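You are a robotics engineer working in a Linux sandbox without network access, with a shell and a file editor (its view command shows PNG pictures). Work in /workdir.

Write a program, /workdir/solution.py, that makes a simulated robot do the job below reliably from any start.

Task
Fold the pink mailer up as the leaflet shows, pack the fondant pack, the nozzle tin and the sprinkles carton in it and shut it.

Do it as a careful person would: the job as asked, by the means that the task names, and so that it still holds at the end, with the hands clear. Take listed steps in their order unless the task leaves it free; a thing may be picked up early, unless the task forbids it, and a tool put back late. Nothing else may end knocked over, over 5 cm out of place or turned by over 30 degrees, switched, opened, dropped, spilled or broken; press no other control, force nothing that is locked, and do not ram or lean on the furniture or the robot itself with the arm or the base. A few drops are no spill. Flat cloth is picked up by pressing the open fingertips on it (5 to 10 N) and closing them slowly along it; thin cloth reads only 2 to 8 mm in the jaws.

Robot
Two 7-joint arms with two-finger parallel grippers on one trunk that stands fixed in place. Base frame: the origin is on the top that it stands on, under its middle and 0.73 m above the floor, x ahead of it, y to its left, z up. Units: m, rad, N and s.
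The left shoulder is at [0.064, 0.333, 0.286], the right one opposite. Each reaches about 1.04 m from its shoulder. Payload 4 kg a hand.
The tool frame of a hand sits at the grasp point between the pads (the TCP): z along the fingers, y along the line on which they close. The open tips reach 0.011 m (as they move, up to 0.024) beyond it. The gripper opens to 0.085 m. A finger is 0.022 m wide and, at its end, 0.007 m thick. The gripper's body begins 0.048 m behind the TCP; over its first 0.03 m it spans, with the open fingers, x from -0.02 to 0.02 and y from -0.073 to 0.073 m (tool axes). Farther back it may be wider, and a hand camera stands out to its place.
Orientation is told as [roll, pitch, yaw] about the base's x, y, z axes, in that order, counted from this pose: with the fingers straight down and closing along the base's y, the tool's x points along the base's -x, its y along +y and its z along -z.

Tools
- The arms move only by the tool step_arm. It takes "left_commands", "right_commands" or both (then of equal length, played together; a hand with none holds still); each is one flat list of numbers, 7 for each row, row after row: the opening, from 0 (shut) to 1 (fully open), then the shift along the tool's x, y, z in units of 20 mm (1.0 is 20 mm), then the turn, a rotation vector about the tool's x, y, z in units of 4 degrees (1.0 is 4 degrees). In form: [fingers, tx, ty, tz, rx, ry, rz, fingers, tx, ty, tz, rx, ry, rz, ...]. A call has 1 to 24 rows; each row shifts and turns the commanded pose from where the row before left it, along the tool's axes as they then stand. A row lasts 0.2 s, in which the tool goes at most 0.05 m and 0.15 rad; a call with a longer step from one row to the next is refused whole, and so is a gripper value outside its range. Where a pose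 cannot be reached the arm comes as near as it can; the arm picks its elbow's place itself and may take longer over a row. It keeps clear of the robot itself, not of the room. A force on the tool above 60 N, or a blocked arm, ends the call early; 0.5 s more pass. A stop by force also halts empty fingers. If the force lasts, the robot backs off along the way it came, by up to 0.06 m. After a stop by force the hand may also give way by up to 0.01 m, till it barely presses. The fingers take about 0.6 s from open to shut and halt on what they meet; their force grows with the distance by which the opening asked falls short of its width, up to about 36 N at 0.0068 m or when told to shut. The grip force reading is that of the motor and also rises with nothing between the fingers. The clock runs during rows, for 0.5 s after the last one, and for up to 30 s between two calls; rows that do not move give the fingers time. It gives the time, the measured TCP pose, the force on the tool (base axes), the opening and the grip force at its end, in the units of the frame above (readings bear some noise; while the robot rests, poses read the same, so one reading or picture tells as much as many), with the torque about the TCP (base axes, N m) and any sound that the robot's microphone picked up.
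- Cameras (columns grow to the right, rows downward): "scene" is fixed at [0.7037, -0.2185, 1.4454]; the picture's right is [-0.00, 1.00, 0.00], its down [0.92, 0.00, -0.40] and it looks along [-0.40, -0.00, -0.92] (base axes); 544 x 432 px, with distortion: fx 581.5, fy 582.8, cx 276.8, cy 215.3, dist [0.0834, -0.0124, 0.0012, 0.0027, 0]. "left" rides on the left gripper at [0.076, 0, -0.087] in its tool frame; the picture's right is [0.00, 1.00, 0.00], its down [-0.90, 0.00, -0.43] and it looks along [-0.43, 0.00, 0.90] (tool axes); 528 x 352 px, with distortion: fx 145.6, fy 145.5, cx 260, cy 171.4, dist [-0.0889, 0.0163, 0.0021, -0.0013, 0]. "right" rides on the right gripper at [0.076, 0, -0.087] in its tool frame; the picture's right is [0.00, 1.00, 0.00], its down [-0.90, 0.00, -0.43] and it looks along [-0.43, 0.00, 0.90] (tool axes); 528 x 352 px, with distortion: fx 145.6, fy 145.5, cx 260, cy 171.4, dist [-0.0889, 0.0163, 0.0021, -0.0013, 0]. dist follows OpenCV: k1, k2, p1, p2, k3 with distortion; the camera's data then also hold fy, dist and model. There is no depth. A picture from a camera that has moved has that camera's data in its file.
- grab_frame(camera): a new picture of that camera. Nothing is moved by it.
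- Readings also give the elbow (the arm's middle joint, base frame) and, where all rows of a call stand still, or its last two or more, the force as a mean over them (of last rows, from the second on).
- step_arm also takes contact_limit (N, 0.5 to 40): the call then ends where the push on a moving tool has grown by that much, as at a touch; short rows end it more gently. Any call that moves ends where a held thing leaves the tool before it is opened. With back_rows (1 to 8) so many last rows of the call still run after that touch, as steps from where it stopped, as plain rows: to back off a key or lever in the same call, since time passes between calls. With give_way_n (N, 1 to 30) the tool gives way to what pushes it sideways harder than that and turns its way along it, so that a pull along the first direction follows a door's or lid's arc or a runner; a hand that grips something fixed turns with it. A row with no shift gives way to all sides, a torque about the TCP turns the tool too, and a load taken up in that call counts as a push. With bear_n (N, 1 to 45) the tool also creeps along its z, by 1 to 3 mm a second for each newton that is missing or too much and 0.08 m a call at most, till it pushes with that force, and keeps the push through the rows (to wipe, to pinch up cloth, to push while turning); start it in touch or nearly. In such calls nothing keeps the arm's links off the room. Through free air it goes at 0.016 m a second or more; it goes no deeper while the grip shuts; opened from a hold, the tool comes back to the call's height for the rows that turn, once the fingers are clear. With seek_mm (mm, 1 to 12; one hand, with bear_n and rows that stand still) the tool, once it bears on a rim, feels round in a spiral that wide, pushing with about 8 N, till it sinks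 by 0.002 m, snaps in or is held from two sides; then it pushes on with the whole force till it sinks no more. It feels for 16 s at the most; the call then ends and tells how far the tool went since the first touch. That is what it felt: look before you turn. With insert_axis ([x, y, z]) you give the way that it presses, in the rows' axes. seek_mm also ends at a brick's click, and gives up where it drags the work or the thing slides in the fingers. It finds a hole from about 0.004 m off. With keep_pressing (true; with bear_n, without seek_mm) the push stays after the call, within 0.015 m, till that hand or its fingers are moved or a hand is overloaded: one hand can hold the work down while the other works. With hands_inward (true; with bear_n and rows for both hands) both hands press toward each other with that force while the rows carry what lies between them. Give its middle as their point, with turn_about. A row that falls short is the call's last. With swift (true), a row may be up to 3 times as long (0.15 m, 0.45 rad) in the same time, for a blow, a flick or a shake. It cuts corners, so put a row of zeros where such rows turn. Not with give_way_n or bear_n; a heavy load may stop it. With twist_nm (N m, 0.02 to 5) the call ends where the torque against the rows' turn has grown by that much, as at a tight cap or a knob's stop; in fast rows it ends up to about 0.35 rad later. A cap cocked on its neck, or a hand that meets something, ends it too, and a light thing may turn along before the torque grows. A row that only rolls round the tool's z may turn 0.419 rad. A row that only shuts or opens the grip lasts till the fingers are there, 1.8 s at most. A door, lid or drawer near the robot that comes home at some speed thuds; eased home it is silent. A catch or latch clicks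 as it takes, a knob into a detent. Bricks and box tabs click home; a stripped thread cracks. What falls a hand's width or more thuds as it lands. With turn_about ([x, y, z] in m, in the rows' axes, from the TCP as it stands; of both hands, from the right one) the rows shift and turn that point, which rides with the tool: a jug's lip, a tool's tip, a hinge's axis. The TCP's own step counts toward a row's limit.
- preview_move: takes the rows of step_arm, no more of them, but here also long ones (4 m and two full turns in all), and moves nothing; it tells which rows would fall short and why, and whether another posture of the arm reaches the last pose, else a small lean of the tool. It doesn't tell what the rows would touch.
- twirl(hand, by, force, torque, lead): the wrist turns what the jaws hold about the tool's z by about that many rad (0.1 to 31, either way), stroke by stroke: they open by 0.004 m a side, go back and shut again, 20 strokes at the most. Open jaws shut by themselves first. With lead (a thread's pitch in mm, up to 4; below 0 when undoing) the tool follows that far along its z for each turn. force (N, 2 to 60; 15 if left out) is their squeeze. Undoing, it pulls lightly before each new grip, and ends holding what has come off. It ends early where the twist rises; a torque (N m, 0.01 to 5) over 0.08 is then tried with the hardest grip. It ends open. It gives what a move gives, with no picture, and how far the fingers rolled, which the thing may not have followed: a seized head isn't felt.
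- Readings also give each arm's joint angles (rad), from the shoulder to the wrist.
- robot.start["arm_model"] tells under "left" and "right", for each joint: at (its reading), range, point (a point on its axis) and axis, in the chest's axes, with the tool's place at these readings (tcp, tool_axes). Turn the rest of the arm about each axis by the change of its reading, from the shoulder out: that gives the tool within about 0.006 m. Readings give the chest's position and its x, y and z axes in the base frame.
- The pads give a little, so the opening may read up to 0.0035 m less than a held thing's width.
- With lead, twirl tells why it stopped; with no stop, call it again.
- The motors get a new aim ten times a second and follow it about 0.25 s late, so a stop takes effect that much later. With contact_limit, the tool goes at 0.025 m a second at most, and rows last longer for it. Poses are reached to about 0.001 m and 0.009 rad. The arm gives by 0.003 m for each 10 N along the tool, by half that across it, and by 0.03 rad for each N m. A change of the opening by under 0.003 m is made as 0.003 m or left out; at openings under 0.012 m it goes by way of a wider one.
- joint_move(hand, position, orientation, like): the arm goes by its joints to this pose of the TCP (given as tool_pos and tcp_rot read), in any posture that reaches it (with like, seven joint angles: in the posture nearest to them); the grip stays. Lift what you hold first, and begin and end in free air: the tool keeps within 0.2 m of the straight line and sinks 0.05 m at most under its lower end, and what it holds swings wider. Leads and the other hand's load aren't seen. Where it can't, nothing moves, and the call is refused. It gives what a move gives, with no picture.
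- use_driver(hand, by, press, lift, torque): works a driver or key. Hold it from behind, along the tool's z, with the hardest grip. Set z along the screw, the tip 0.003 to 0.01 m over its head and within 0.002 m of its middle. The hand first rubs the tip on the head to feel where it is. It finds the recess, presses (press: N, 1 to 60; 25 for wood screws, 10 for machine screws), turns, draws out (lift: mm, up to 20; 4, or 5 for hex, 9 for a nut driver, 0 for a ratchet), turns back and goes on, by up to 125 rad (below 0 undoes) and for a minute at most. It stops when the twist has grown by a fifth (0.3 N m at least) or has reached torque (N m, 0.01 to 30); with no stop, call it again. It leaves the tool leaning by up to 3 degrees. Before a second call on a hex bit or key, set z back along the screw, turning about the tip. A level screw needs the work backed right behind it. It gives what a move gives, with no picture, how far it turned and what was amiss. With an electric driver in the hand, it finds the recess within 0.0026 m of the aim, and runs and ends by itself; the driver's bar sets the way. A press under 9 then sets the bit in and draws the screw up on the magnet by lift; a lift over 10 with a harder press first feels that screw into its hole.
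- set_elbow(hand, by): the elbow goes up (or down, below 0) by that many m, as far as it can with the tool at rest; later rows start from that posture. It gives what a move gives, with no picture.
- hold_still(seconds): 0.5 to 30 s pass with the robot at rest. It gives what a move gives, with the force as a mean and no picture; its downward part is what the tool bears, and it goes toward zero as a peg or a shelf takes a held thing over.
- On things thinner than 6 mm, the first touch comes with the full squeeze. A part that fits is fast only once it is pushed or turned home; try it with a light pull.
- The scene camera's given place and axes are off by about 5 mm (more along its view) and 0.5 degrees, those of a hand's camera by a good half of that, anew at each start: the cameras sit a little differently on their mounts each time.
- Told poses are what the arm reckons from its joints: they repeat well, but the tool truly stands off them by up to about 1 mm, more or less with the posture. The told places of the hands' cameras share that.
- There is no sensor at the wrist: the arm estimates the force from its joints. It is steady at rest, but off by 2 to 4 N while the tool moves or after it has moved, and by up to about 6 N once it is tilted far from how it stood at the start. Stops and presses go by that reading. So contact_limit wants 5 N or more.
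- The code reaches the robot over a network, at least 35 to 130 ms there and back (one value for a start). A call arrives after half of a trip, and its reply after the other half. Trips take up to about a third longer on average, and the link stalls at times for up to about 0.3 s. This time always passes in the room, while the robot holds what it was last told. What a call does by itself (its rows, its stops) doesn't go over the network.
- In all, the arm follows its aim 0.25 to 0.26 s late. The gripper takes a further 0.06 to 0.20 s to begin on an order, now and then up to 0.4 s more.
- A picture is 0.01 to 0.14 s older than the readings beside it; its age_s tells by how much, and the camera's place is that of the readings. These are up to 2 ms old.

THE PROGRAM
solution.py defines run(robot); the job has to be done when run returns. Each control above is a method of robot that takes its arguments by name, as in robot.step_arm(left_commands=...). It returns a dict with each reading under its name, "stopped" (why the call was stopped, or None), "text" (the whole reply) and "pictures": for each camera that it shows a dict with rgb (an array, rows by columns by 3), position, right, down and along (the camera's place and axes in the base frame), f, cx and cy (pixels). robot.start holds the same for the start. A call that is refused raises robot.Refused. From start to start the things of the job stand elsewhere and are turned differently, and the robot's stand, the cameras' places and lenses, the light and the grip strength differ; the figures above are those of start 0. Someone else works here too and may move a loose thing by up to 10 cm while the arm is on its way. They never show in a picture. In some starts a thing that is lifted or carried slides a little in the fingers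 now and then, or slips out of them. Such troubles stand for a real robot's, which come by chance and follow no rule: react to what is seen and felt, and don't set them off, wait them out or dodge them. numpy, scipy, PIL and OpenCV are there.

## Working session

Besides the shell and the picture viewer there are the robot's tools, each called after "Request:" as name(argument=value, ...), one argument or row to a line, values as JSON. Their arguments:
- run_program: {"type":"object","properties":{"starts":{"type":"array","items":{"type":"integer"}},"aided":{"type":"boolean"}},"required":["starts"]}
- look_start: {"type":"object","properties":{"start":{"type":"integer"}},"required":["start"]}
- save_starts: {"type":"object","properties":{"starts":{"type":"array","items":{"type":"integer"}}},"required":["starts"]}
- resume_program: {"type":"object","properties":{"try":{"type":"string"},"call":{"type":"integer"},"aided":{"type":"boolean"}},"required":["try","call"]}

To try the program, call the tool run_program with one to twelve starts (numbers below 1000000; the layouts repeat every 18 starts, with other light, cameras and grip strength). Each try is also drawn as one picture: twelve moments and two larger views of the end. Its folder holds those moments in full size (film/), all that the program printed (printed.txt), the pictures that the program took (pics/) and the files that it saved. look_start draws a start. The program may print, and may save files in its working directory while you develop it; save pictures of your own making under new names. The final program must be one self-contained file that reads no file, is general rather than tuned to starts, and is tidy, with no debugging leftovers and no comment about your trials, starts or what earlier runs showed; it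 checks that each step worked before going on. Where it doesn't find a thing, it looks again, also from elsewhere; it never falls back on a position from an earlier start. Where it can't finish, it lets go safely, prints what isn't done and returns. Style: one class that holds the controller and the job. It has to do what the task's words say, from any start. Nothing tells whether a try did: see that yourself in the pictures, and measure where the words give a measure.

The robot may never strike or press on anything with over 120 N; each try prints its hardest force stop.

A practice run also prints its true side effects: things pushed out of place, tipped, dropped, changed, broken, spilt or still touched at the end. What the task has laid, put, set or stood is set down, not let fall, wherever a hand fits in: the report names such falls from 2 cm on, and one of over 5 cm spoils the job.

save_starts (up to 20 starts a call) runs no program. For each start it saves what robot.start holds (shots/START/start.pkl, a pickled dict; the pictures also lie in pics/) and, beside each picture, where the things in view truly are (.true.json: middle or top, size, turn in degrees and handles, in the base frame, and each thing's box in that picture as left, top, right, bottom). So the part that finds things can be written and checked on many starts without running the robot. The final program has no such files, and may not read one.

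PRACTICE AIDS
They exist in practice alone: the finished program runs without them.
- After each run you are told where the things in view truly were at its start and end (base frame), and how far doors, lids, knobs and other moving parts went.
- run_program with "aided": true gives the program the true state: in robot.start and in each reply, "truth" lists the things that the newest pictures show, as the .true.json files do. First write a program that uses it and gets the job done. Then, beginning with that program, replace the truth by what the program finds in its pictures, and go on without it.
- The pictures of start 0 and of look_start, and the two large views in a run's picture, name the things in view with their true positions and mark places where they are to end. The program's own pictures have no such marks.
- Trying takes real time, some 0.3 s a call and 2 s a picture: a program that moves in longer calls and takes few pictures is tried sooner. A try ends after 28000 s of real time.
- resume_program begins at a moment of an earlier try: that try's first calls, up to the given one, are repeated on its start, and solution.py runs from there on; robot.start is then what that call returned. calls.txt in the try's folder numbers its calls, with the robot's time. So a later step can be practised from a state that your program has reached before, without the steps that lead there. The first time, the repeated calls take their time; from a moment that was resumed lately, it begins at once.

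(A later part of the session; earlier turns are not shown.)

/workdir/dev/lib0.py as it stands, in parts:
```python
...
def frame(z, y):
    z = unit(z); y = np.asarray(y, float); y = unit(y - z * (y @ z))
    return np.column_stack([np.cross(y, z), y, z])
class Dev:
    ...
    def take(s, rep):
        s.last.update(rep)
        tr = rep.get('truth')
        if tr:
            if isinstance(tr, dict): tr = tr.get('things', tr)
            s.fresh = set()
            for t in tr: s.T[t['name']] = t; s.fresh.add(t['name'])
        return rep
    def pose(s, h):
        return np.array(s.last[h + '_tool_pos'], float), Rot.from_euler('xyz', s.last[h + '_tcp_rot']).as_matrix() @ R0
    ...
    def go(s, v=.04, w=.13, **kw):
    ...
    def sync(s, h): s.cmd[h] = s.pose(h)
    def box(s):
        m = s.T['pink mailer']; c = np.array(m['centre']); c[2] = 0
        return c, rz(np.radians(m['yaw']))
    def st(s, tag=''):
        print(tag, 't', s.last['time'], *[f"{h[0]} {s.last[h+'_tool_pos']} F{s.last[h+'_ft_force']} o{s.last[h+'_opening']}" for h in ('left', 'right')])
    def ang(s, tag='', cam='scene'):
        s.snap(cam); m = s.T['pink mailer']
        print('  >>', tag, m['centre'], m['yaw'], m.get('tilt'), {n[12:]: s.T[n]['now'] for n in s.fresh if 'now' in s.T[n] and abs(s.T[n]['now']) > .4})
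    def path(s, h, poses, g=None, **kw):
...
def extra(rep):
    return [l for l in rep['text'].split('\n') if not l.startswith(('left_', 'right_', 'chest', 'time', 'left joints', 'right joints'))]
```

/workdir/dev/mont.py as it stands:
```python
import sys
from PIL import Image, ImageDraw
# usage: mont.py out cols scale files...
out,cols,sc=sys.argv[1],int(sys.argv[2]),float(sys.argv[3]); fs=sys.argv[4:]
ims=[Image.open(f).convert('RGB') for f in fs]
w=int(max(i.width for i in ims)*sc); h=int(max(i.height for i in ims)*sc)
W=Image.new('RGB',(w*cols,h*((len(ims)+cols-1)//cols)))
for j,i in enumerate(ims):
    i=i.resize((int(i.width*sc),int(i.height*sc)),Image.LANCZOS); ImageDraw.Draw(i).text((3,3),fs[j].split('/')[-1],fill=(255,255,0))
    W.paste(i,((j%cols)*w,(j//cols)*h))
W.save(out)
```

Request:
run_program(
  starts=[8],
  aided=true,
)

```text
start 8: the program ran to its end; ended at 33 s after 24 calls; force stops 0; side effects: kit box is still touched; picture: runs/004_start8/film.png
truly, at the start (base frame, m): pink mailer middle [0.166, -0.06, 0.002], turned 81.0 degrees; fondant pack middle [0.187, -0.383, 0.012], turned 0.0 degrees; pink mailer inside top [0.162, -0.059, 0.003], turned 81.0 degrees; nozzle tin middle [0.157, 0.322, 0.011], turned 93.0 degrees; sprinkles carton middle [0.091, 0.226, 0.013], turned 119.0 degrees; pink mailer right front ear middle [0.269, 0.049, 0.002], turned to -0.0 degrees (shut 90.0, open 0.0); pink mailer left front ear middle [0.228, -0.197, 0.002], turned to -0.0 degrees (shut 90.0, open 0.0); pink mailer right inner wall middle [0.198, 0.134, 0.002], turned to 0.0 degrees (shut 90.0, open 0.0); pink mailer right wall top middle [0.193, 0.103, 0.002], turned to 0.0 degrees (shut 90.0, open 0.0); pink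 mailer front wall middle [0.25, -0.074, 0.002], turned to 0.0 degrees (shut 90.0, open 0.0); pink mailer right outer wall middle [0.188, 0.071, 0.002], turned to -0.0 degrees (shut 90.0, open 0.0); pink mailer left outer wall middle [0.144, -0.191, 0.002], turned to -0.0 degrees (shut 90.0, open 0.0); pink mailer left wall top middle [0.139, -0.222, 0.002], turned to 0.0 degrees (shut 90.0, open 0.0); pink mailer left inner wall middle [0.134, -0.254, 0.002], turned to 0.0 degrees (shut 90.0, open 0.0); pink mailer right back ear middle [0.103, 0.077, 0.002], turned to 0.0 degrees (shut 90.0, open 0.0)
truly, at the end (base frame, m): pink mailer middle [0.183, -0.062, 0.002], turned 82.0 degrees; fondant pack middle [0.187, -0.383, 0.012], turned 0.0 degrees; pink mailer inside top [0.179, -0.062, 0.003], turned 82.0 degrees; nozzle tin middle [0.157, 0.322, 0.011], turned 93.0 degrees; sprinkles carton middle [0.091, 0.226, 0.013], turned 119.0 degrees; pink mailer left outer wall middle [0.165, -0.194, 0.002], turned to 0.0 degrees (shut 90.0, open 0.0); pink mailer right front ear middle [0.284, 0.05, 0.002], turned to 0.1 degrees (shut 90.0, open 0.0); pink mailer left back ear middle [0.083, -0.174, 0.002], turned to 0.3 degrees (shut 90.0, open 0.0); pink mailer back wall middle [0.099, -0.05, 0.002], turned to 0.0 degrees (shut 90.0, open 0.0); pink mailer front wall middle [0.268, -0.074, 0.002], turned to 1.3 degrees (shut 90.0, open 0.0); pink mailer left wall top middle [0.16, -0.226, 0.002], turned to 0.0 degrees (shut 90.0, open 0.0); pink mailer left front ear middle [0.249, -0.198, 0.002], turned to 0.0 degrees (shut 90.0, open 0.0); pink mailer left inner wall middle [0.156, -0.257, 0.002], turned to 0.0 degrees (shut 90.0, open 0.0); pink mailer right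 outer wall middle [0.202, 0.069, 0.002], turned to 0.0 degrees (shut 90.0, open 0.0); pink mailer right wall top middle [0.206, 0.101, 0.002], turned to -0.0 degrees (shut 90.0, open 0.0); pink mailer left lid wing middle [-0.001, -0.151, 0.002], turned to 0.1 degrees (shut 90.0, open 0.0)
truly, parts that move: pink mailer right front ear turns from 90 (shut) to 0 (open) degrees: -0 at the start, -0 to 0.1 on the way, 0.1 at the end; pink mailer left front ear turns from 90 (shut) to 0 (open) degrees: -0 at the start, -0 to -0 on the way, 0 at the end; pink mailer right inner wall turns from 90 (shut) to 0 (open) degrees: 0 at the start, 0 to 0 on the way, -0 at the end; pink mailer right wall top turns from 90 (shut) to 0 (open) degrees: 0 at the start, 0 to 0 on the way, -0 at the end; pink mailer front wall turns from 90 (shut) to 0 (open) degrees: 0 at the start, 0 to 1.3 on the way, 1.3 at the end; pink mailer right outer wall turns from 90 (shut) to 0 (open) degrees: -0 at the start, -0 to -0 on the way, 0 at the end; pink mailer left outer wall turns from 90 (shut) to 0 (open) degrees: -0 at the start, -0 to -0 on the way, 0 at the end; pink mailer left wall top turns from 90 (shut) to 0 (open) degrees: 0 at the start, 0 to 0 on the way, 0 at the end
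ong as the tool got
touch t 5.5 l [0.1803, -0.0302, 0.0269] F[0.3, -0.9, 1.6] o0.0 r [0.3496, -0.3496, 0.2005] F[-0.5, -1.2, 0.7] o0.0
["stopped in row 5 (left hand): the force on the tool changed by as much as was asked; the commanded pose now lies on the row's line, as far along as the tool got"]
bear t 6.8 l [0.1803, -0.0302, 0.0267] F[-0.2, 0.5, 8.1] o0.0 r [0.3496, -0.3496, 0.2005] F[-0.5, -1.2, 0.7] o0.0
[]
drag t 9.5 l [0.2799, -0.0306, 0.0267] F[-1.5, -1.2, 2.1] o0.0 r [0.3496, -0.3496, 0.2005] F[-0.5, -1.3, 0.6] o0.0
[]
  >> dragged +.1 [0.215, -0.062, 0.002] 80.0 0 {}
drag t 12.3 l [0.183, -0.0306, 0.0266] F[3.5, -0.7, 9.2] o0.0 r [0.3496, -0.3496, 0.2005] F[-0.5, -1.4, 0.6] o0.0
[]
  >> dragged back [0.169, -0.063, 0.002] 80.0 0 {}
drag t 13.8 l [0.2196, -0.0303, 0.0267] F[-2.6, -0.7, 9.3] o0.0 r [0.3496, -0.3496, 0.2005] F[-0.6, -1.4, 0.7] o0.0
[]
up 80 t 14.9 l [0.2203, -0.0295, 0.1031] F[1.0, -2.0, -0.2] o0.0 r [0.3496, -0.3496, 0.2004] F[-0.4, -1.3, 0.6] o0.0
[]
  >> fw [0.187, -0.064, 0.002] 80.0 0 {}
[]
hold t 22.1 l [0.3311, 0.0319, 0.101] F[-0.1, -1.1, 1.2] o0.0 r [0.1563, -0.1259, 0.0334] F[-1.7, -2.1, 0.8] o0.0
['right hand out of reach, approached as far as the arm can: row 1 (row 1: joint 4 at its end (1 is at the shoulder); short by 0.0 m and 0.0 rad)']
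[]
STOP stopped in row 5 (left hand): the force on the tool changed by as much as was asked; the commanded pose now lies on the row's line, as far along as the tool got
table t 25.1 l [0.33, -0.0146, 0.0241] F[-0.4, -1.4, 1.7] o0.0 r [0.1563, -0.1258, 0.0323] F[-1.0, -1.5, 1.1] o0.0
["stopped in row 5 (left hand): the force on the tool changed by as much as was asked; the commanded pose now lies on the row's line, as far along as the tool got"]
z0 0.0005660637834179125
rest t 26.2 l [0.33, -0.0133, 0.0253] F[0.6, -0.9, 0.8] o0.0 r [0.1565, -0.1253, 0.0267] F[-0.5, -2.7, 9.1] o0.0
edge t 28.4 l [0.319, -0.01, 0.025] F[4.4, 0.1, 0.6] o0.0 r [0.1559, -0.1245, 0.0266] F[-2.7, -3.7, 14.6] o0.0
[]
edge [ 0.0714 -0.1206  0.0015]
  >> edge [0.184, -0.063, 0.002] 82.0 0 {}
arc 20 t 30.4 l [0.313, -0.0115, 0.0448] F[0.1, -1.4, -0.2] o0.0 r [0.1558, -0.1243, 0.0266] F[-2.4, -2.4, 11.0] o0.0
[]
  >> arc 20 [0.183, -0.062, 0.002] 82.0 0 {'front wall': 1.3}
arc 45 t 32.4 l [0.2995, -0.0087, 0.0654] F[0.2, -1.9, 0.3] o0.0 r [0.1558, -0.1242, 0.0266] F[-2.4, -2.4, 10.9] o0.0
[]
  >> arc 45 [0.183, -0.062, 0.002] 82.0 0 {'front wall': 1.3}
  >> scene [0.183, -0.062, 0.002] 82.0 0 {'front wall': 1.3}
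```

```bash
cd /workdir; cat > dev/e3.py <<'E'
def run(robot):
    d = Dev(robot)
    c, B = d.box()
    W = lambda u, v, z: c + B @ np.array([u, v, z])
    tip = lambda p, R: (p - R[:, 2] * .024, R)
    Rh = frame(B @ [-.15, -.0, -1], B @ [0, -1, 0])
    Rl = frame(B @ [0, 0, -1], B @ [0, 1, 0])
    print(Rh, Rl)
    rep = d.go(right=(*tip(W(0, -.128, .06), Rl), 0), left=(*tip(W(0, .04, .06), Rh), 0)); print(extra(rep))
    rep = d.go(left=tip(W(0, .04, .005), Rh), right=tip(W(0, -.128, .006), Rl)); print(extra(rep))
    rep = d.take(robot.step_arm(left_commands=[0, 0, 0, 0, 0, 0, 0] * 6, bear_n=30, keep_pressing=True)); d.st('hold'); print(extra(rep))
    rep = d.go(right=tip(W(0, -.128, -.005), Rl), contact_limit=5, v=.002); d.st('table'); print(extra(rep))
    d.sync('right'); z0 = (d.pose('right')[0] + Rl[:, 2] * .024)[2]; print('z0', z0)
    z0 += .0003
    rep = d.go(right=tip(W(0, -.128, z0), Rl)); d.st('rest')
    rep = d.go(right=tip(W(0, -.11, z0), Rl), contact_limit=10, v=.002); d.st('edge'); print(extra(rep))
    d.sync('right'); q = B.T @ (d.pose('right')[0] + Rl[:, 2] * .024 - c); print('edge', q)
    L = .0575
    def arc(a): return tip(W(0, q[1] + L * (1 - np.cos(a)) + .002, z0 + max(0, L * np.sin(a) - .0)), Rl)
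    d.path('right', [arc(0)]); d.st('push')
    for a0, a1 in ((0, 6), (6, 20), (20, 45)):
        rep = d.path('right', [arc(np.radians(a)) for a in np.linspace(a0, a1, 5)[1:]]); d.st(f'arc {a1}'); print(extra(rep))
        d.ang(f'arc {a1}', 'left')
    d.ang('scene'); d.ang('r', 'right')
    print(rep['text'])
E
cat dev/lib0.py dev/e3.py > solution.py
```

```text
(no output)
```

Request:
run_program(
  starts=[4],
  aided=true,
)

```text
start 4: the program ran to its end; ended at 19 s after 15 calls; force stops 0; side effects: kit box is still touched; picture: runs/005_start4/film.png
truly, at the start (base frame, m): pink mailer middle [0.198, -0.139, 0.002], turned 90.0 degrees; fondant pack middle [0.22, -0.449, 0.012], turned -144.0 degrees; pink mailer inside top [0.194, -0.139, 0.003], turned 90.0 degrees; nozzle tin middle [0.185, 0.181, 0.011], turned -123.0 degrees; sprinkles carton middle [0.206, 0.336, 0.013], turned -178.0 degrees; pink mailer right front ear middle [0.282, -0.014, 0.002], turned to -0.0 degrees (shut 90.0, open 0.0); pink mailer right inner wall middle [0.197, 0.058, 0.002], turned to 0.0 degrees (shut 90.0, open 0.0); pink mailer right wall top middle [0.197, 0.026, 0.002], turned to 0.0 degrees (shut 90.0, open 0.0); pink mailer right outer wall middle [0.197, -0.006, 0.002], turned to -0.0 degrees (shut 90.0, open 0.0); pink mailer front wall middle [0.283, -0.139, 0.002], turned to 0.0 degrees (shut 90.0, open 0.0); pink mailer left front ear middle [0.282, -0.263, 0.002], turned to -0.0 degrees (shut 90.0, open 0.0); pink mailer left inner wall middle [0.198, -0.335, 0.002], turned to 0.0 degrees (shut 90.0, open 0.0); pink mailer right back ear middle [0.113, -0.014, 0.002], turned to 0.0 degrees (shut 90.0, open 0.0); pink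 mailer left wall top middle [0.198, -0.303, 0.002], turned to 0.0 degrees (shut 90.0, open 0.0)
truly, at the end (base frame, m): pink mailer middle [0.197, -0.14, 0.002], turned 90.0 degrees; fondant pack middle [0.22, -0.449, 0.012], turned -144.0 degrees; pink mailer inside top [0.193, -0.14, 0.003], turned 90.0 degrees; nozzle tin middle [0.185, 0.181, 0.011], turned -123.0 degrees; sprinkles carton middle [0.206, 0.336, 0.013], turned -178.0 degrees; pink mailer back wall middle [0.112, -0.14, 0.002], turned to 0.1 degrees (shut 90.0, open 0.0); pink mailer front wall middle [0.282, -0.14, 0.002], turned to -0.0 degrees (shut 90.0, open 0.0); pink mailer lid middle [0.028, -0.14, 0.002], turned to -0.0 degrees (shut 90.0, open 0.0); pink mailer right back ear middle [0.113, -0.015, 0.002], turned to 0.1 degrees (shut 90.0, open 0.0); pink mailer left back ear middle [0.113, -0.265, 0.002], turned to 0.0 degrees (shut 90.0, open 0.0); pink mailer right outer wall middle [0.198, -0.008, 0.002], turned to 0.3 degrees (shut 90.0, open 0.0); pink mailer right front ear middle [0.282, -0.016, 0.002], turned to 0.0 degrees (shut 90.0, open 0.0); pink mailer left front ear middle [0.281, -0.265, 0.002], turned to 0.0 degrees (shut 90.0, open 0.0); pink mailer left outer wall middle [0.197, -0.273, 0.002], turned to 0.2 degrees (shut 90.0, open 0.0); pink mailer right wall top middle [0.198, 0.025, 0.002], turned to -0.0 degrees (shut 90.0, open 0.0); pink mailer left wall top middle [0.197, -0.305, 0.002], turned to -0.0 degrees (shut 90.0, open 0.0)
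truly, parts that move: pink mailer right front ear turns from 90 (shut) to 0 (open) degrees: -0 at the start, -0 to -0 on the way, 0 at the end; pink mailer right inner wall turns from 90 (shut) to 0 (open) degrees: 0 at the start, 0 to 0 on the way, 0 at the end; pink mailer right wall top turns from 90 (shut) to 0 (open) degrees: 0 at the start, 0 to 0 on the way, -0 at the end; pink mailer right outer wall turns from 90 (shut) to 0 (open) degrees: -0 at the start, -0 to 0.5 on the way, 0.3 at the end; pink mailer front wall turns from 90 (shut) to 0 (open) degrees: 0 at the start, 0 to 11.5 on the way, -0 at the end; pink mailer left front ear turns from 90 (shut) to 0 (open) degrees: -0 at the start, -0 to -0 on the way, 0 at the end; pink mailer left inner wall turns from 90 (shut) to 0 (open) degrees: 0 at the start, 0 to 0 on the way, 0 at the end; pink mailer right back ear turns from 90 (shut) to 0 (open) degrees: 0 at the start, 0 to 0.1 on the way, 0.1 at the end
ded pose now lies on the row's line, as far along as the tool got
table t 9.3 l [0.1577, -0.136, 0.0274] F[-1.5, 10.8, 28.9] o0.0 r [0.3263, -0.1384, 0.0238] F[0.6, -0.9, 1.1] o0.0
["stopped in row 6 (right hand): the force on the tool changed by as much as was asked; the commanded pose now lies on the row's line, as far along as the tool got"]
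z0 -0.0001999999999999988
rest t 10.1 l [0.1577, -0.136, 0.0274] F[-1.4, 10.5, 28.8] o0.0 r [0.3263, -0.1392, 0.0239] F[0.6, -0.6, 0.9] o0.0
STOP stopped in row 10 (right hand): the force on the tool changed by as much as was asked; the commanded pose now lies on the row's line, as far along as the tool got
edge t 13.1 l [0.1576, -0.1363, 0.0274] F[-1.5, 10.2, 28.6] o0.0 r [0.315, -0.1386, 0.0248] F[2.6, -0.2, 0.0] o0.0
["stopped in row 10 (right hand): the force on the tool changed by as much as was asked; the commanded pose now lies on the row's line, as far along as the tool got"]
edge [ 0.0004 -0.117   0.0008]
push t 13.9 l [0.1576, -0.1363, 0.0274] F[-1.3, 9.5, 28.8] o0.0 r [0.3152, -0.1389, 0.0244] F[5.2, -1.4, 1.5] o0.0
arc 6 t 15.3 l [0.1576, -0.1363, 0.0274] F[-1.9, 9.1, 28.8] o0.0 r [0.3146, -0.139, 0.0287] F[4.6, -1.8, -1.5] o0.0
[]
  >> arc 6 [0.197, -0.139, 0.002] 90.0 0 {'front wall': 4.5}
arc 20 t 16.8 l [0.1575, -0.1365, 0.0279] F[-2.2, 9.0, 29.7] o0.0 r [0.3124, -0.1392, 0.0422] F[5.7, -1.6, -3.3] o0.0
[]
  >> arc 20 [0.197, -0.14, 0.002] 90.0 0 {}
arc 45 t 18.4 l [0.1572, -0.1371, 0.0275] F[-2.3, 8.1, 28.4] o0.0 r [0.2962, -0.1391, 0.0645] F[1.1, -1.0, -0.3] o0.0
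[]
  >> arc 45 [0.197, -0.14, 0.002] 90.0 0 {}
  >> scene [0.197, -0.14, 0.002] 90.0 0 {}
  >> r [0.197, -0.14, 0.002] 90.0 0 {}
time: 18.4
left_tool_pos: [0.1572, -0.1371, 0.0275]
left_tcp_rot: [0.004, -0.145, -1.576]
left_ft_force: [-2.3, 8.1, 28.4]
left_still pressing with: 30
left_wrist_torque: [0.34, 0.03, 0.11]
left_opening: 0.0
left_gripper_force: 29.6
left_joint angles: [0.944, 0.817, -0.607, 1.883, 0.845, 0.548, 2.627]
left_elbow: [0.2441, 0.087, 0.576]
right_tool_pos: [0.2962, -0.1391, 0.0645]
right_tcp_rot: [0.009, 0.0, 1.578]
right_ft_force: [1.1, -1.0, -0.3]
right_wrist_torque: [0.1, 0.01, 0.01]
right_opening: 0.0
right_gripper_force: 32.0
right_joint angles: [0.857, 0.457, 0.244, 2.299, -0.279, 0.419, -1.944]
right_elbow: [0.187, -0.1921, 0.6631]
right joints allow a turn about the tool's z of: [1.745, -6.283]
chest position: [-0.0001, 0.0, 0.2859]
chest axes: [[1.0, 0.0, 0.0001], [0.0, 1.0, -0.0001], [-0.0001, 0.0001, 1.0]]
```

```bash
cd /workdir; P=runs/005_start4/pics; ls $P | grep png; python3 dev/mont.py v/m.png 2 1.3 $P/009_left.png $P/011_left.png $P/013_left.png $P/014_scene.png
```

```text
000_left.png
000_right.png
000_scene.png
011_left.png
013_left.png
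016_left.png
017_scene.png
018_right.pngTraceback (most recent call last):
  File "/workdir/dev/mont.py", line 5, in <module>
    ims=[Image.open(f).convert('RGB') for f in fs]
         ~~~~~~~~~~^^^
    fp = builtins.open(filename, "rb")
FileNotFoundError: [Errno 2] No such file or directory: 'runs/005_start4/pics/009_left.png'
```

View /workdir/v/m.png

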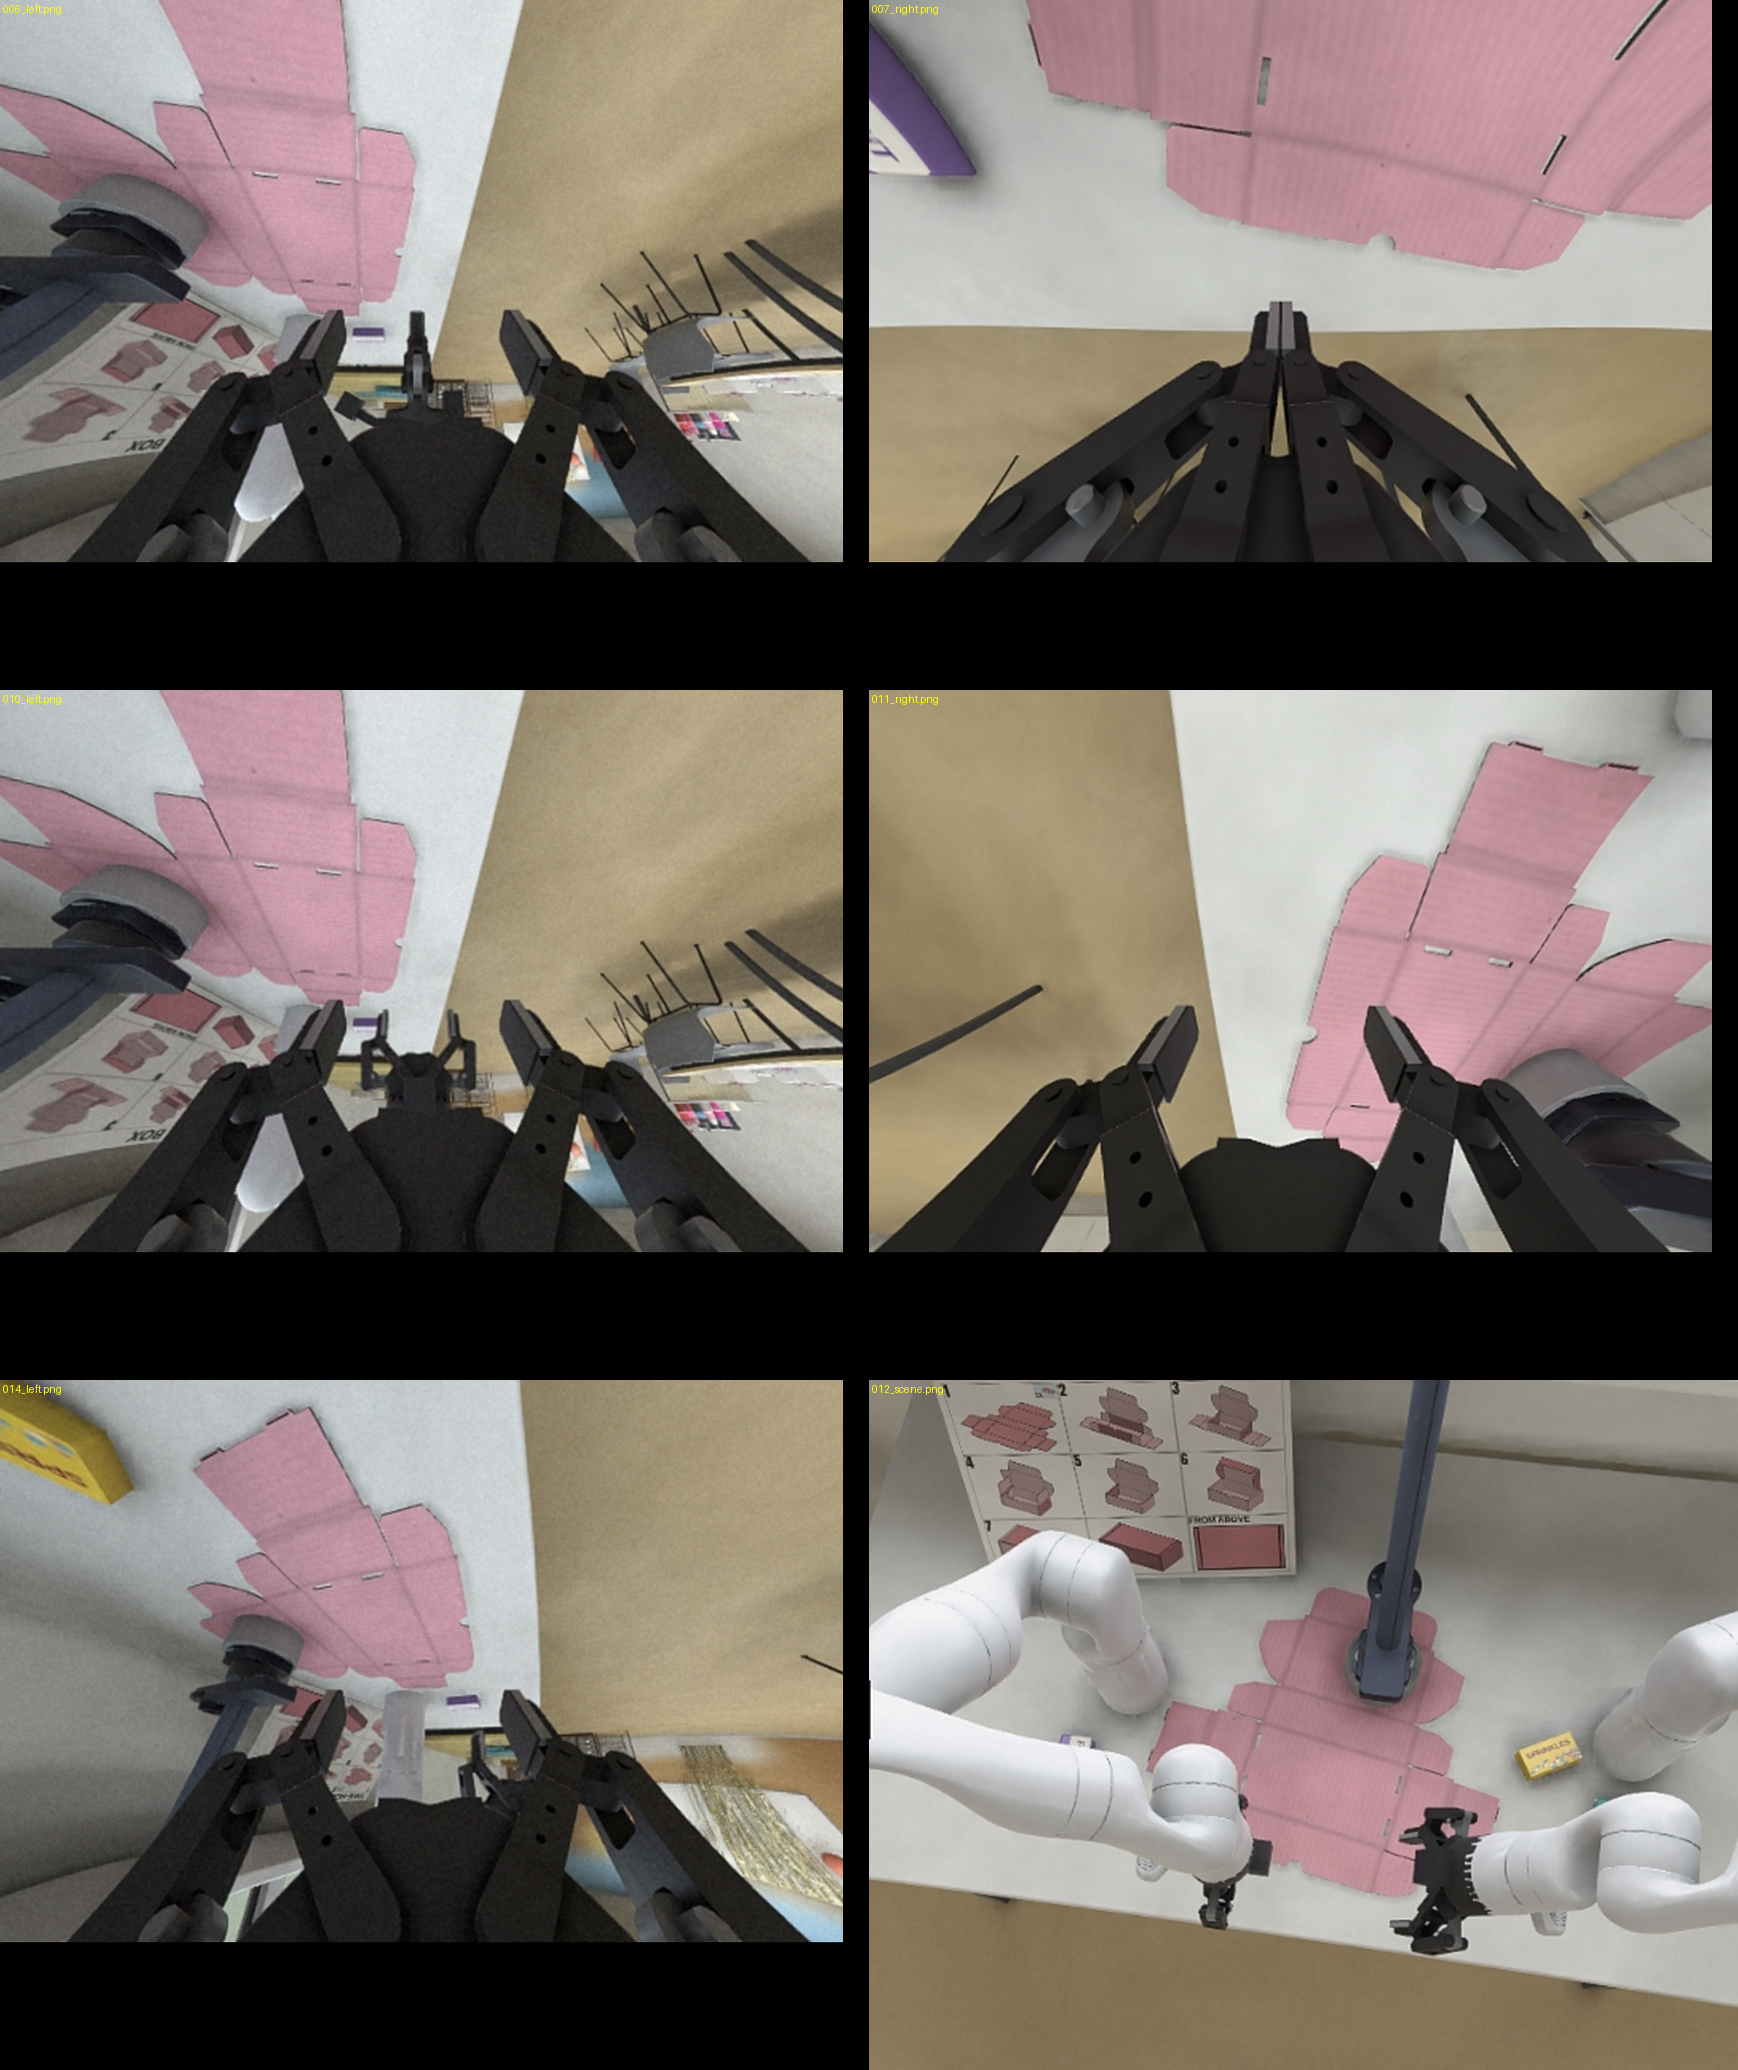

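```bash
cd /workdir; rm v/m.png; P=runs/005_start4/pics; python3 dev/mont.py v/m.png 2 1.2 $P/011_left.png $P/013_left.png $P/018_right.png $P/017_scene.png
```

```text
(no output)
```

View /workdir/v/m.png

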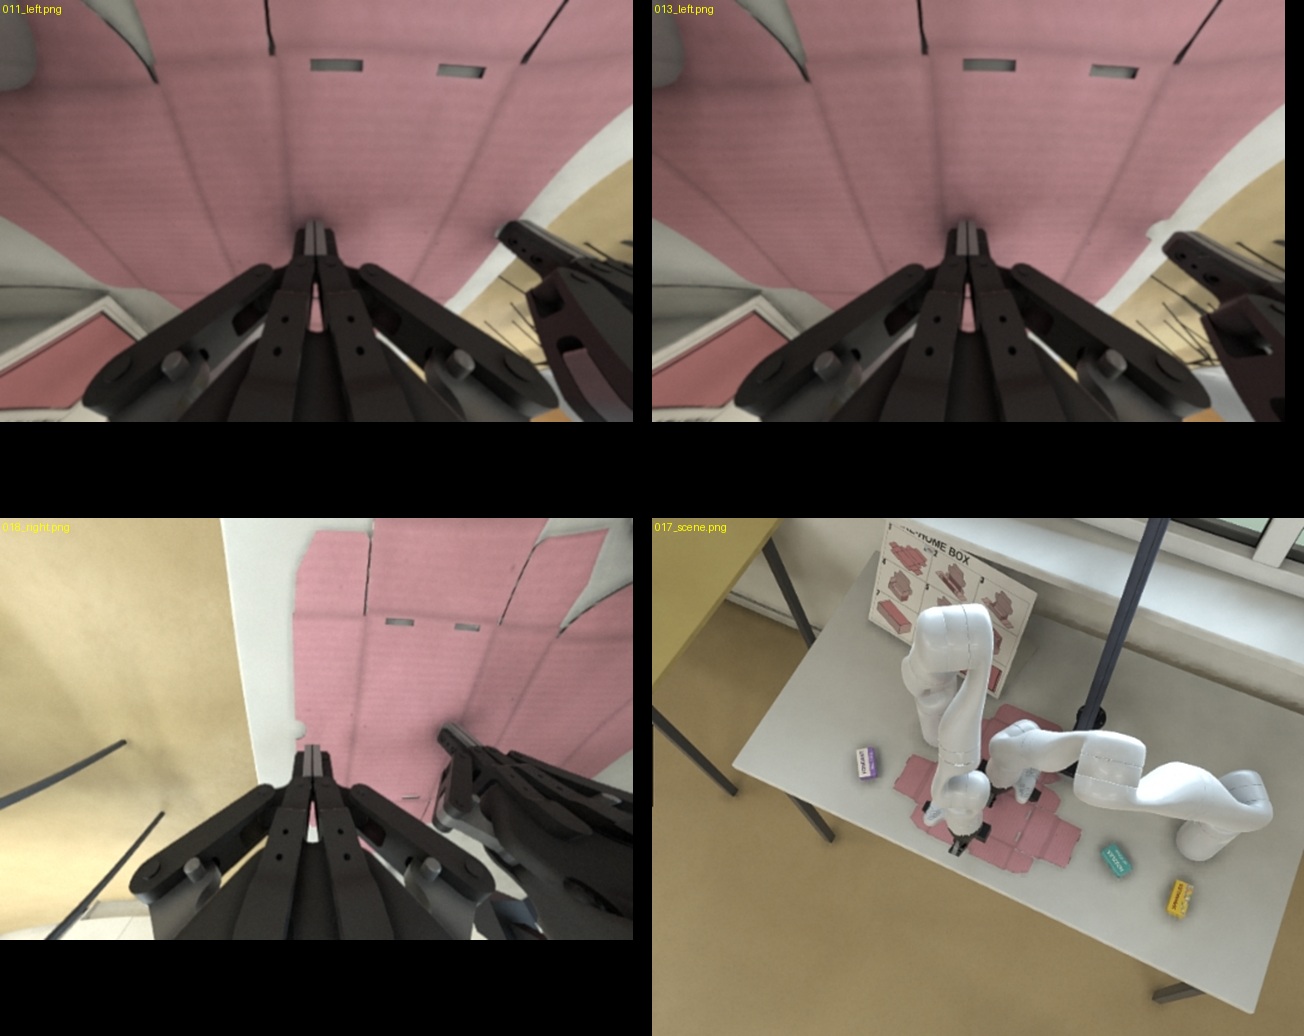

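```bash
cd /workdir; cat > dev/e4.py <<'E'
def run(robot):
    d = Dev(robot)
    c, B = d.box()
    W = lambda u, v, z: c + B @ np.array([u, v, z])
    at = lambda p, R, o: (p - R @ np.array(o), R)
    Rh = frame(B @ [-.45, .0, -1], B @ [0, -1, 0]); oh = (-.011, 0, .011)
    Rl = frame(B @ [0, .09, -1], B @ [0, 1, 0]); ol = (0, -.0425, .011)
    U = -.04
    rep = d.go(right=(*at(W(U, -.122, .06), Rl, ol), 1), left=(*at(W(.055, .0, .06), Rh, oh), 1)); print(extra(rep))
    rep = d.go(left=at(W(.055, .0, .012), Rh, oh), right=at(W(U, -.122, .006), Rl, ol)); print(extra(rep))
    rep = d.go(left=at(W(.055, .0, -.005), Rh, oh), contact_limit=6, v=.003); d.st('touch'); d.sync('left')
    p = d.pose('left')[0]; print('hold z', (p + Rh @ oh)[2])
    rep = d.go(left=(p - [0, 0, .007], Rh)); d.st('hold')
    rep = d.go(right=at(W(U, -.122, -.005), Rl, ol), contact_limit=5, v=.002); d.st('table')
    d.sync('right'); z0 = (d.pose('right')[0] + Rl @ ol)[2]; print('z0', z0)
    L = .0575
    def arc(a, e): return at(W(U, -.0565 - (L - e) * np.cos(a), z0 + (L - e) * np.sin(a)), Rl, ol)
    d.go(right=arc(0, .004), v=.004); d.st('push 4')
    for a0, a1 in ((0, 10), (10, 25), (25, 45)):
        rep = d.path('right', [arc(np.radians(a), .004) for a in np.linspace(a0, a1, 4)[1:]]); d.st(f'arc {a1}'); print(extra(rep))
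        d.ang(f'arc {a1}', 'right')
    d.go(right=arc(np.radians(45), -.015)); d.st('off'); d.ang('off', 'right'); d.ang('off', 'left')
    print(rep['text'])
E
cat dev/lib0.py dev/e4.py > solution.py
```

```text
(no output)
```

Request:
run_program(
  starts=[4],
  aided=true,
)

```text
start 4: the program ran to its end; ended at 16 s after 15 calls; force stops 0; side effects: kit box is still touched; picture: runs/006_start4/film.png
truly, at the start (base frame, m): pink mailer middle [0.198, -0.139, 0.002], turned 90.0 degrees; fondant pack middle [0.22, -0.449, 0.012], turned -144.0 degrees; pink mailer inside top [0.194, -0.139, 0.003], turned 90.0 degrees; nozzle tin middle [0.185, 0.181, 0.011], turned -123.0 degrees; sprinkles carton middle [0.206, 0.336, 0.013], turned -178.0 degrees; pink mailer right front ear middle [0.282, -0.014, 0.002], turned to -0.0 degrees (shut 90.0, open 0.0); pink mailer right inner wall middle [0.197, 0.058, 0.002], turned to 0.0 degrees (shut 90.0, open 0.0); pink mailer right wall top middle [0.197, 0.026, 0.002], turned to 0.0 degrees (shut 90.0, open 0.0); pink mailer right outer wall middle [0.197, -0.006, 0.002], turned to -0.0 degrees (shut 90.0, open 0.0); pink mailer front wall middle [0.283, -0.139, 0.002], turned to 0.0 degrees (shut 90.0, open 0.0); pink mailer left front ear middle [0.282, -0.263, 0.002], turned to -0.0 degrees (shut 90.0, open 0.0); pink mailer left inner wall middle [0.198, -0.335, 0.002], turned to 0.0 degrees (shut 90.0, open 0.0); pink mailer right back ear middle [0.113, -0.014, 0.002], turned to 0.0 degrees (shut 90.0, open 0.0); pink mailer left wall top middle [0.198, -0.303, 0.002], turned to 0.0 degrees (shut 90.0, open 0.0)
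truly, at the end (base frame, m): pink mailer middle [0.194, -0.138, 0.002], turned 89.0 degrees; fondant pack middle [0.22, -0.449, 0.012], turned -144.0 degrees; pink mailer inside top [0.19, -0.138, 0.003], turned 89.0 degrees; nozzle tin middle [0.185, 0.181, 0.011], turned -123.0 degrees; sprinkles carton middle [0.206, 0.336, 0.013], turned -178.0 degrees; pink mailer right outer wall middle [0.196, -0.006, 0.002], turned to 0.0 degrees (shut 90.0, open 0.0); pink mailer front wall middle [0.279, -0.14, 0.002], turned to 0.3 degrees (shut 90.0, open 0.0); pink mailer right wall top middle [0.196, 0.027, 0.002], turned to -0.0 degrees (shut 90.0, open 0.0); pink mailer right front ear middle [0.28, -0.015, 0.002], turned to 0.0 degrees (shut 90.0, open 0.0); pink mailer right back ear middle [0.112, -0.012, 0.002], turned to 0.0 degrees (shut 90.0, open 0.0); pink mailer left front ear middle [0.276, -0.264, 0.002], turned to 0.0 degrees (shut 90.0, open 0.0); pink mailer back wall middle [0.108, -0.137, 0.002], turned to 0.0 degrees (shut 90.0, open 0.0); pink mailer right inner wall middle [0.197, 0.058, 0.002], turned to -0.0 degrees (shut 90.0, open 0.0); pink mailer left outer wall middle [0.192, -0.271, 0.002], turned to 0.0 degrees (shut 90.0, open 0.0); pink mailer left wall top middle [0.191, -0.303, 0.002], turned to -0.0 degrees (shut 90.0, open 0.0); pink mailer right lid wing middle [0.025, -0.022, 0.002], turned to 0.0 degrees (shut 90.0, open 0.0)
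truly, parts that move: pink mailer right front ear turns from 90 (shut) to 0 (open) degrees: -0 at the start, -0 to -0 on the way, 0 at the end; pink mailer right inner wall turns from 90 (shut) to 0 (open) degrees: 0 at the start, 0 to 0 on the way, -0 at the end; pink mailer right wall top turns from 90 (shut) to 0 (open) degrees: 0 at the start, 0 to 0 on the way, -0 at the end; pink mailer right outer wall turns from 90 (shut) to 0 (open) degrees: -0 at the start, -0 to -0 on the way, 0 at the end; pink mailer front wall turns from 90 (shut) to 0 (open) degrees: 0 at the start, 0 to 0.3 on the way, 0.3 at the end; pink mailer left front ear turns from 90 (shut) to 0 (open) degrees: -0 at the start, -0 to -0 on the way, 0 at the end; pink mailer left inner wall turns from 90 (shut) to 0 (open) degrees: 0 at the start, 0 to 0 on the way, -0 at the end; pink mailer right back ear turns from 90 (shut) to 0 (open) degrees: 0 at the start, 0 to 0 on the way, 0 at the end
[]
[]
STOP stopped in row 3 (left hand): the force on the tool changed by as much as was asked; the commanded pose now lies on the row's line, as far along as the tool got
touch t 6.1 l [0.1976, -0.0694, 0.0173] F[0.0, -1.4, -0.4] o0.0853 r [0.2792, -0.1794, 0.0212] F[0.0, 0.3, 0.1] o0.0853
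hold z 0.011782874893690606
hold t 6.9 l [0.198, -0.0697, 0.0165] F[-1.9, 0.4, 16.2] o0.0856 r [0.2792, -0.1793, 0.0213] F[0.0, 0.3, 0.1] o0.0853
STOP stopped in row 6 (right hand): the force on the tool changed by as much as was asked; the commanded pose now lies on the row's line, as far along as the tool got
table t 8.7 l [0.1983, -0.0692, 0.017] F[1.6, -1.0, 3.3] o0.0853 r [0.2794, -0.1794, 0.0148] F[-0.3, -0.4, 2.6] o0.0853
z0 3.4678944149137136e-05
push 4 t 10.3 l [0.1976, -0.0697, 0.017] F[0.5, -1.9, 3.2] o0.0853 r [0.2666, -0.1788, 0.0152] F[1.7, -1.7, 1.5] o0.0853
arc 10 t 12.2 l [0.1978, -0.0697, 0.017] F[0.2, -2.5, 3.1] o0.0853 r [0.2649, -0.1791, 0.0238] F[0.9, -0.4, 1.2] o0.0853
[]
  >> arc 10 [0.194, -0.138, 0.002] 89.0 0 {}
arc 25 t 13.6 l [0.1978, -0.0697, 0.017] F[0.4, -2.3, 3.3] o0.0853 r [0.2608, -0.1789, 0.0374] F[-0.2, -0.9, 0.5] o0.0853
[]
  >> arc 25 [0.194, -0.138, 0.002] 89.0 0 {}
arc 45 t 14.9 l [0.1978, -0.0697, 0.017] F[0.4, -2.2, 3.5] o0.0853 r [0.2504, -0.179, 0.052] F[0.6, -0.7, 1.2] o0.0853
[]
  >> arc 45 [0.194, -0.138, 0.002] 89.0 0 {}
off t 15.8 l [0.1978, -0.0697, 0.017] F[0.5, -2.4, 3.2] o0.0853 r [0.2641, -0.1793, 0.0656] F[-0.9, 0.1, 0.3] o0.0853
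  >> off [0.194, -0.138, 0.002] 89.0 0 {}
  >> off [0.194, -0.138, 0.002] 89.0 0 {}
time: 14.9
left_tool_pos: [0.1978, -0.0697, 0.017]
left_tcp_rot: [0.0, -0.431, -1.569]
left_ft_force: [0.4, -2.2, 3.5]
left_wrist_torque: [0.2, 0.38, -0.01]
left_opening: 0.0853
left_gripper_force: 0.2
left_joint angles: [1.215, 0.689, 0.161, 2.342, 0.819, -0.4, 2.765]
left_elbow: [0.1589, 0.0801, 0.6101]
right_tool_pos: [0.2504, -0.179, 0.052]
right_tcp_rot: [0.089, 0.0, 1.571]
right_ft_force: [0.6, -0.7, 1.2]
right_wrist_torque: [0.18, 0.04, 0.04]
right_opening: 0.0853
right_gripper_force: 0.1
right_joint angles: [0.738, 0.454, 0.178, 2.433, -0.368, 0.358, -1.796]
right_elbow: [0.2011, -0.2091, 0.6641]
right joints allow a turn about the tool's z of: [2.094, -6.283]
chest position: [-0.0001, 0.0, 0.2859]
chest axes: [[1.0, 0.0, 0.0], [0.0, 1.0, 0.0], [0.0, 0.0, 1.0]]
```

```bash
cd /workdir; cat > dev/e4.py <<'E'
def run(robot):
    d = Dev(robot)
    c, B = d.box()
    W = lambda u, v, z: c + B @ np.array([u, v, z])
    at = lambda p, R, o: (p - R @ np.array(o), R)
    Rh = frame(B @ [-.45, .0, -1], B @ [0, -1, 0]); oh = (.011, 0, .011)
    Rl = frame(B @ [0, .09, -1], B @ [0, 1, 0]); ol = (0, -.0425, .011)
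    U = -.04
    rep = d.go(right=(*at(W(U, -.122, .06), Rl, ol), 1), left=(*at(W(.06, .0, .06), Rh, oh), 1)); print(extra(rep))
    rep = d.go(left=at(W(.06, .0, .006), Rh, oh), right=at(W(U, -.122, .004), Rl, ol)); print(extra(rep))
    rep = d.go(left=at(W(.06, .0, -.006), Rh, oh), right=at(W(U, -.122, .0), Rl, ol), v=.004); d.st('hold')
    L = .0575; z0 = 0
    def arc(a, e): return at(W(U, -.0565 - (L - e) * np.cos(a), z0 + (L - e) * np.sin(a)), Rl, ol)
    d.go(right=arc(0, .005), v=.004); d.st('push 4')
    for a0, a1 in ((0, 10), (10, 25), (25, 45)):
        rep = d.path('right', [arc(np.radians(a), .005) for a in np.linspace(a0, a1, 4)[1:]]); d.st(f'arc {a1}'); print(extra(rep))
        d.ang(f'arc {a1}', 'right')
    d.go(right=arc(np.radians(45), -.015)); d.st('off'); d.ang('off', 'right')
E
cat dev/lib0.py dev/e4.py > solution.py
```

```text
(no output)
```

Request:
run_program(
  starts=[4],
  aided=true,
)

```text
start 4: the program ran to its end; ended at 13 s after 12 calls; force stops 0; side effects: kit box is still touched; picture: runs/007_start4/film.png
truly, at the start (base frame, m): pink mailer middle [0.198, -0.139, 0.002], turned 90.0 degrees; fondant pack middle [0.22, -0.449, 0.012], turned -144.0 degrees; pink mailer inside top [0.194, -0.139, 0.003], turned 90.0 degrees; nozzle tin middle [0.185, 0.181, 0.011], turned -123.0 degrees; sprinkles carton middle [0.206, 0.336, 0.013], turned -178.0 degrees; pink mailer right front ear middle [0.282, -0.014, 0.002], turned to -0.0 degrees (shut 90.0, open 0.0); pink mailer right inner wall middle [0.197, 0.058, 0.002], turned to 0.0 degrees (shut 90.0, open 0.0); pink mailer right wall top middle [0.197, 0.026, 0.002], turned to 0.0 degrees (shut 90.0, open 0.0); pink mailer right outer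 wall middle [0.197, -0.006, 0.002], turned to -0.0 degrees (shut 90.0, open 0.0); pink mailer front wall middle [0.283, -0.139, 0.002], turned to 0.0 degrees (shut 90.0, open 0.0); pink mailer left front ear middle [0.282, -0.263, 0.002], turned to -0.0 degrees (shut 90.0, open 0.0); pink mailer left inner wall middle [0.198, -0.335, 0.002], turned to 0.0 degrees (shut 90.0, open 0.0); pink mailer right back ear middle [0.113, -0.014, 0.002], turned to 0.0 degrees (shut 90.0, open 0.0); pink mailer left wall top middle [0.198, -0.303, 0.002], turned to 0.0 degrees (shut 90.0, open 0.0)
truly, at the end (base frame, m): pink mailer middle [0.198, -0.139, 0.002], turned 90.0 degrees; fondant pack middle [0.22, -0.449, 0.012], turned -144.0 degrees; pink mailer inside top [0.194, -0.139, 0.003], turned 90.0 degrees; nozzle tin middle [0.185, 0.181, 0.011], turned -123.0 degrees; sprinkles carton middle [0.206, 0.336, 0.013], turned -178.0 degrees; pink mailer front wall middle [0.283, -0.139, 0.002], turned to 0.0 degrees (shut 90.0, open 0.0); pink mailer right outer wall middle [0.198, -0.006, 0.002], turned to 0.0 degrees (shut 90.0, open 0.0); pink mailer back wall middle [0.112, -0.139, 0.002], turned to 0.0 degrees (shut 90.0, open 0.0); pink mailer left front ear middle [0.282, -0.264, 0.002], turned to 0.0 degrees (shut 90.0, open 0.0); pink mailer right front ear middle [0.282, -0.014, 0.002], turned to 0.0 degrees (shut 90.0, open 0.0); pink mailer right wall top middle [0.198, 0.026, 0.002], turned to -0.0 degrees (shut 90.0, open 0.0); pink mailer left outer wall middle [0.198, -0.271, 0.002], turned to 0.0 degrees (shut 90.0, open 0.0); pink mailer right inner wall middle [0.198, 0.058, 0.002], turned to -0.0 degrees (shut 90.0, open 0.0); pink mailer left wall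 top middle [0.198, -0.304, 0.002], turned to -0.0 degrees (shut 90.0, open 0.0); pink mailer lid middle [0.028, -0.139, 0.002], turned to -0.0 degrees (shut 90.0, open 0.0); pink mailer left inner wall middle [0.198, -0.335, 0.002], turned to -0.0 degrees (shut 90.0, open 0.0)
truly, parts that move: pink mailer right front ear turns from 90 (shut) to 0 (open) degrees: -0 at the start, -0 to -0 on the way, 0 at the end; pink mailer right inner wall turns from 90 (shut) to 0 (open) degrees: 0 at the start, 0 to 0 on the way, -0 at the end; pink mailer right wall top turns from 90 (shut) to 0 (open) degrees: 0 at the start, 0 to 0 on the way, -0 at the end; pink mailer right outer wall turns from 90 (shut) to 0 (open) degrees: -0 at the start, -0 to -0 on the way, 0 at the end; pink mailer front wall turns from 90 (shut) to 0 (open) degrees: 0 at the start, 0 to 0 on the way, 0 at the end; pink mailer left front ear turns from 90 (shut) to 0 (open) degrees: -0 at the start, -0 to -0 on the way, 0 at the end; pink mailer left inner wall turns from 90 (shut) to 0 (open) degrees: 0 at the start, 0 to 0 on the way, -0 at the end; pink mailer right back ear turns from 90 (shut) to 0 (open) degrees: 0 at the start, 0 to 0 on the way, 0 at the end
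[]
[]
hold t 6.2 l [0.1991, -0.0847, 0.0163] F[-1.5, 2.7, 19.0] o0.0856 r [0.2787, -0.1794, 0.0159] F[-0.2, -0.6, -0.1] o0.0853
push 4 t 7.6 l [0.1991, -0.0848, 0.0163] F[-1.4, 2.9, 18.6] o0.0856 r [0.268, -0.1786, 0.0172] F[2.8, 0.1, 3.1] o0.0853
arc 10 t 9.5 l [0.1991, -0.0848, 0.0163] F[-1.4, 3.0, 19.0] o0.0856 r [0.2651, -0.1784, 0.0239] F[0.4, -0.5, -0.3] o0.0853
[]
  >> arc 10 [0.198, -0.139, 0.002] 90.0 0 {}
arc 25 t 10.9 l [0.1991, -0.0848, 0.0163] F[-1.4, 2.9, 18.7] o0.0856 r [0.2608, -0.1789, 0.0376] F[-0.2, -0.1, 1.1] o0.0853
[]
  >> arc 25 [0.198, -0.139, 0.002] 90.0 0 {}
arc 45 t 12.2 l [0.1991, -0.0848, 0.0163] F[-1.3, 2.8, 18.7] o0.0856 r [0.2498, -0.1794, 0.0525] F[0.3, 0.2, 0.1] o0.0853
[]
  >> arc 45 [0.198, -0.139, 0.002] 90.0 0 {}
off t 13.1 l [0.1991, -0.0848, 0.0163] F[-1.6, 2.7, 18.8] o0.0856 r [0.2644, -0.179, 0.067] F[0.4, -0.8, 0.4] o0.0853
  >> off [0.198, -0.139, 0.002] 90.0 0 {}
```

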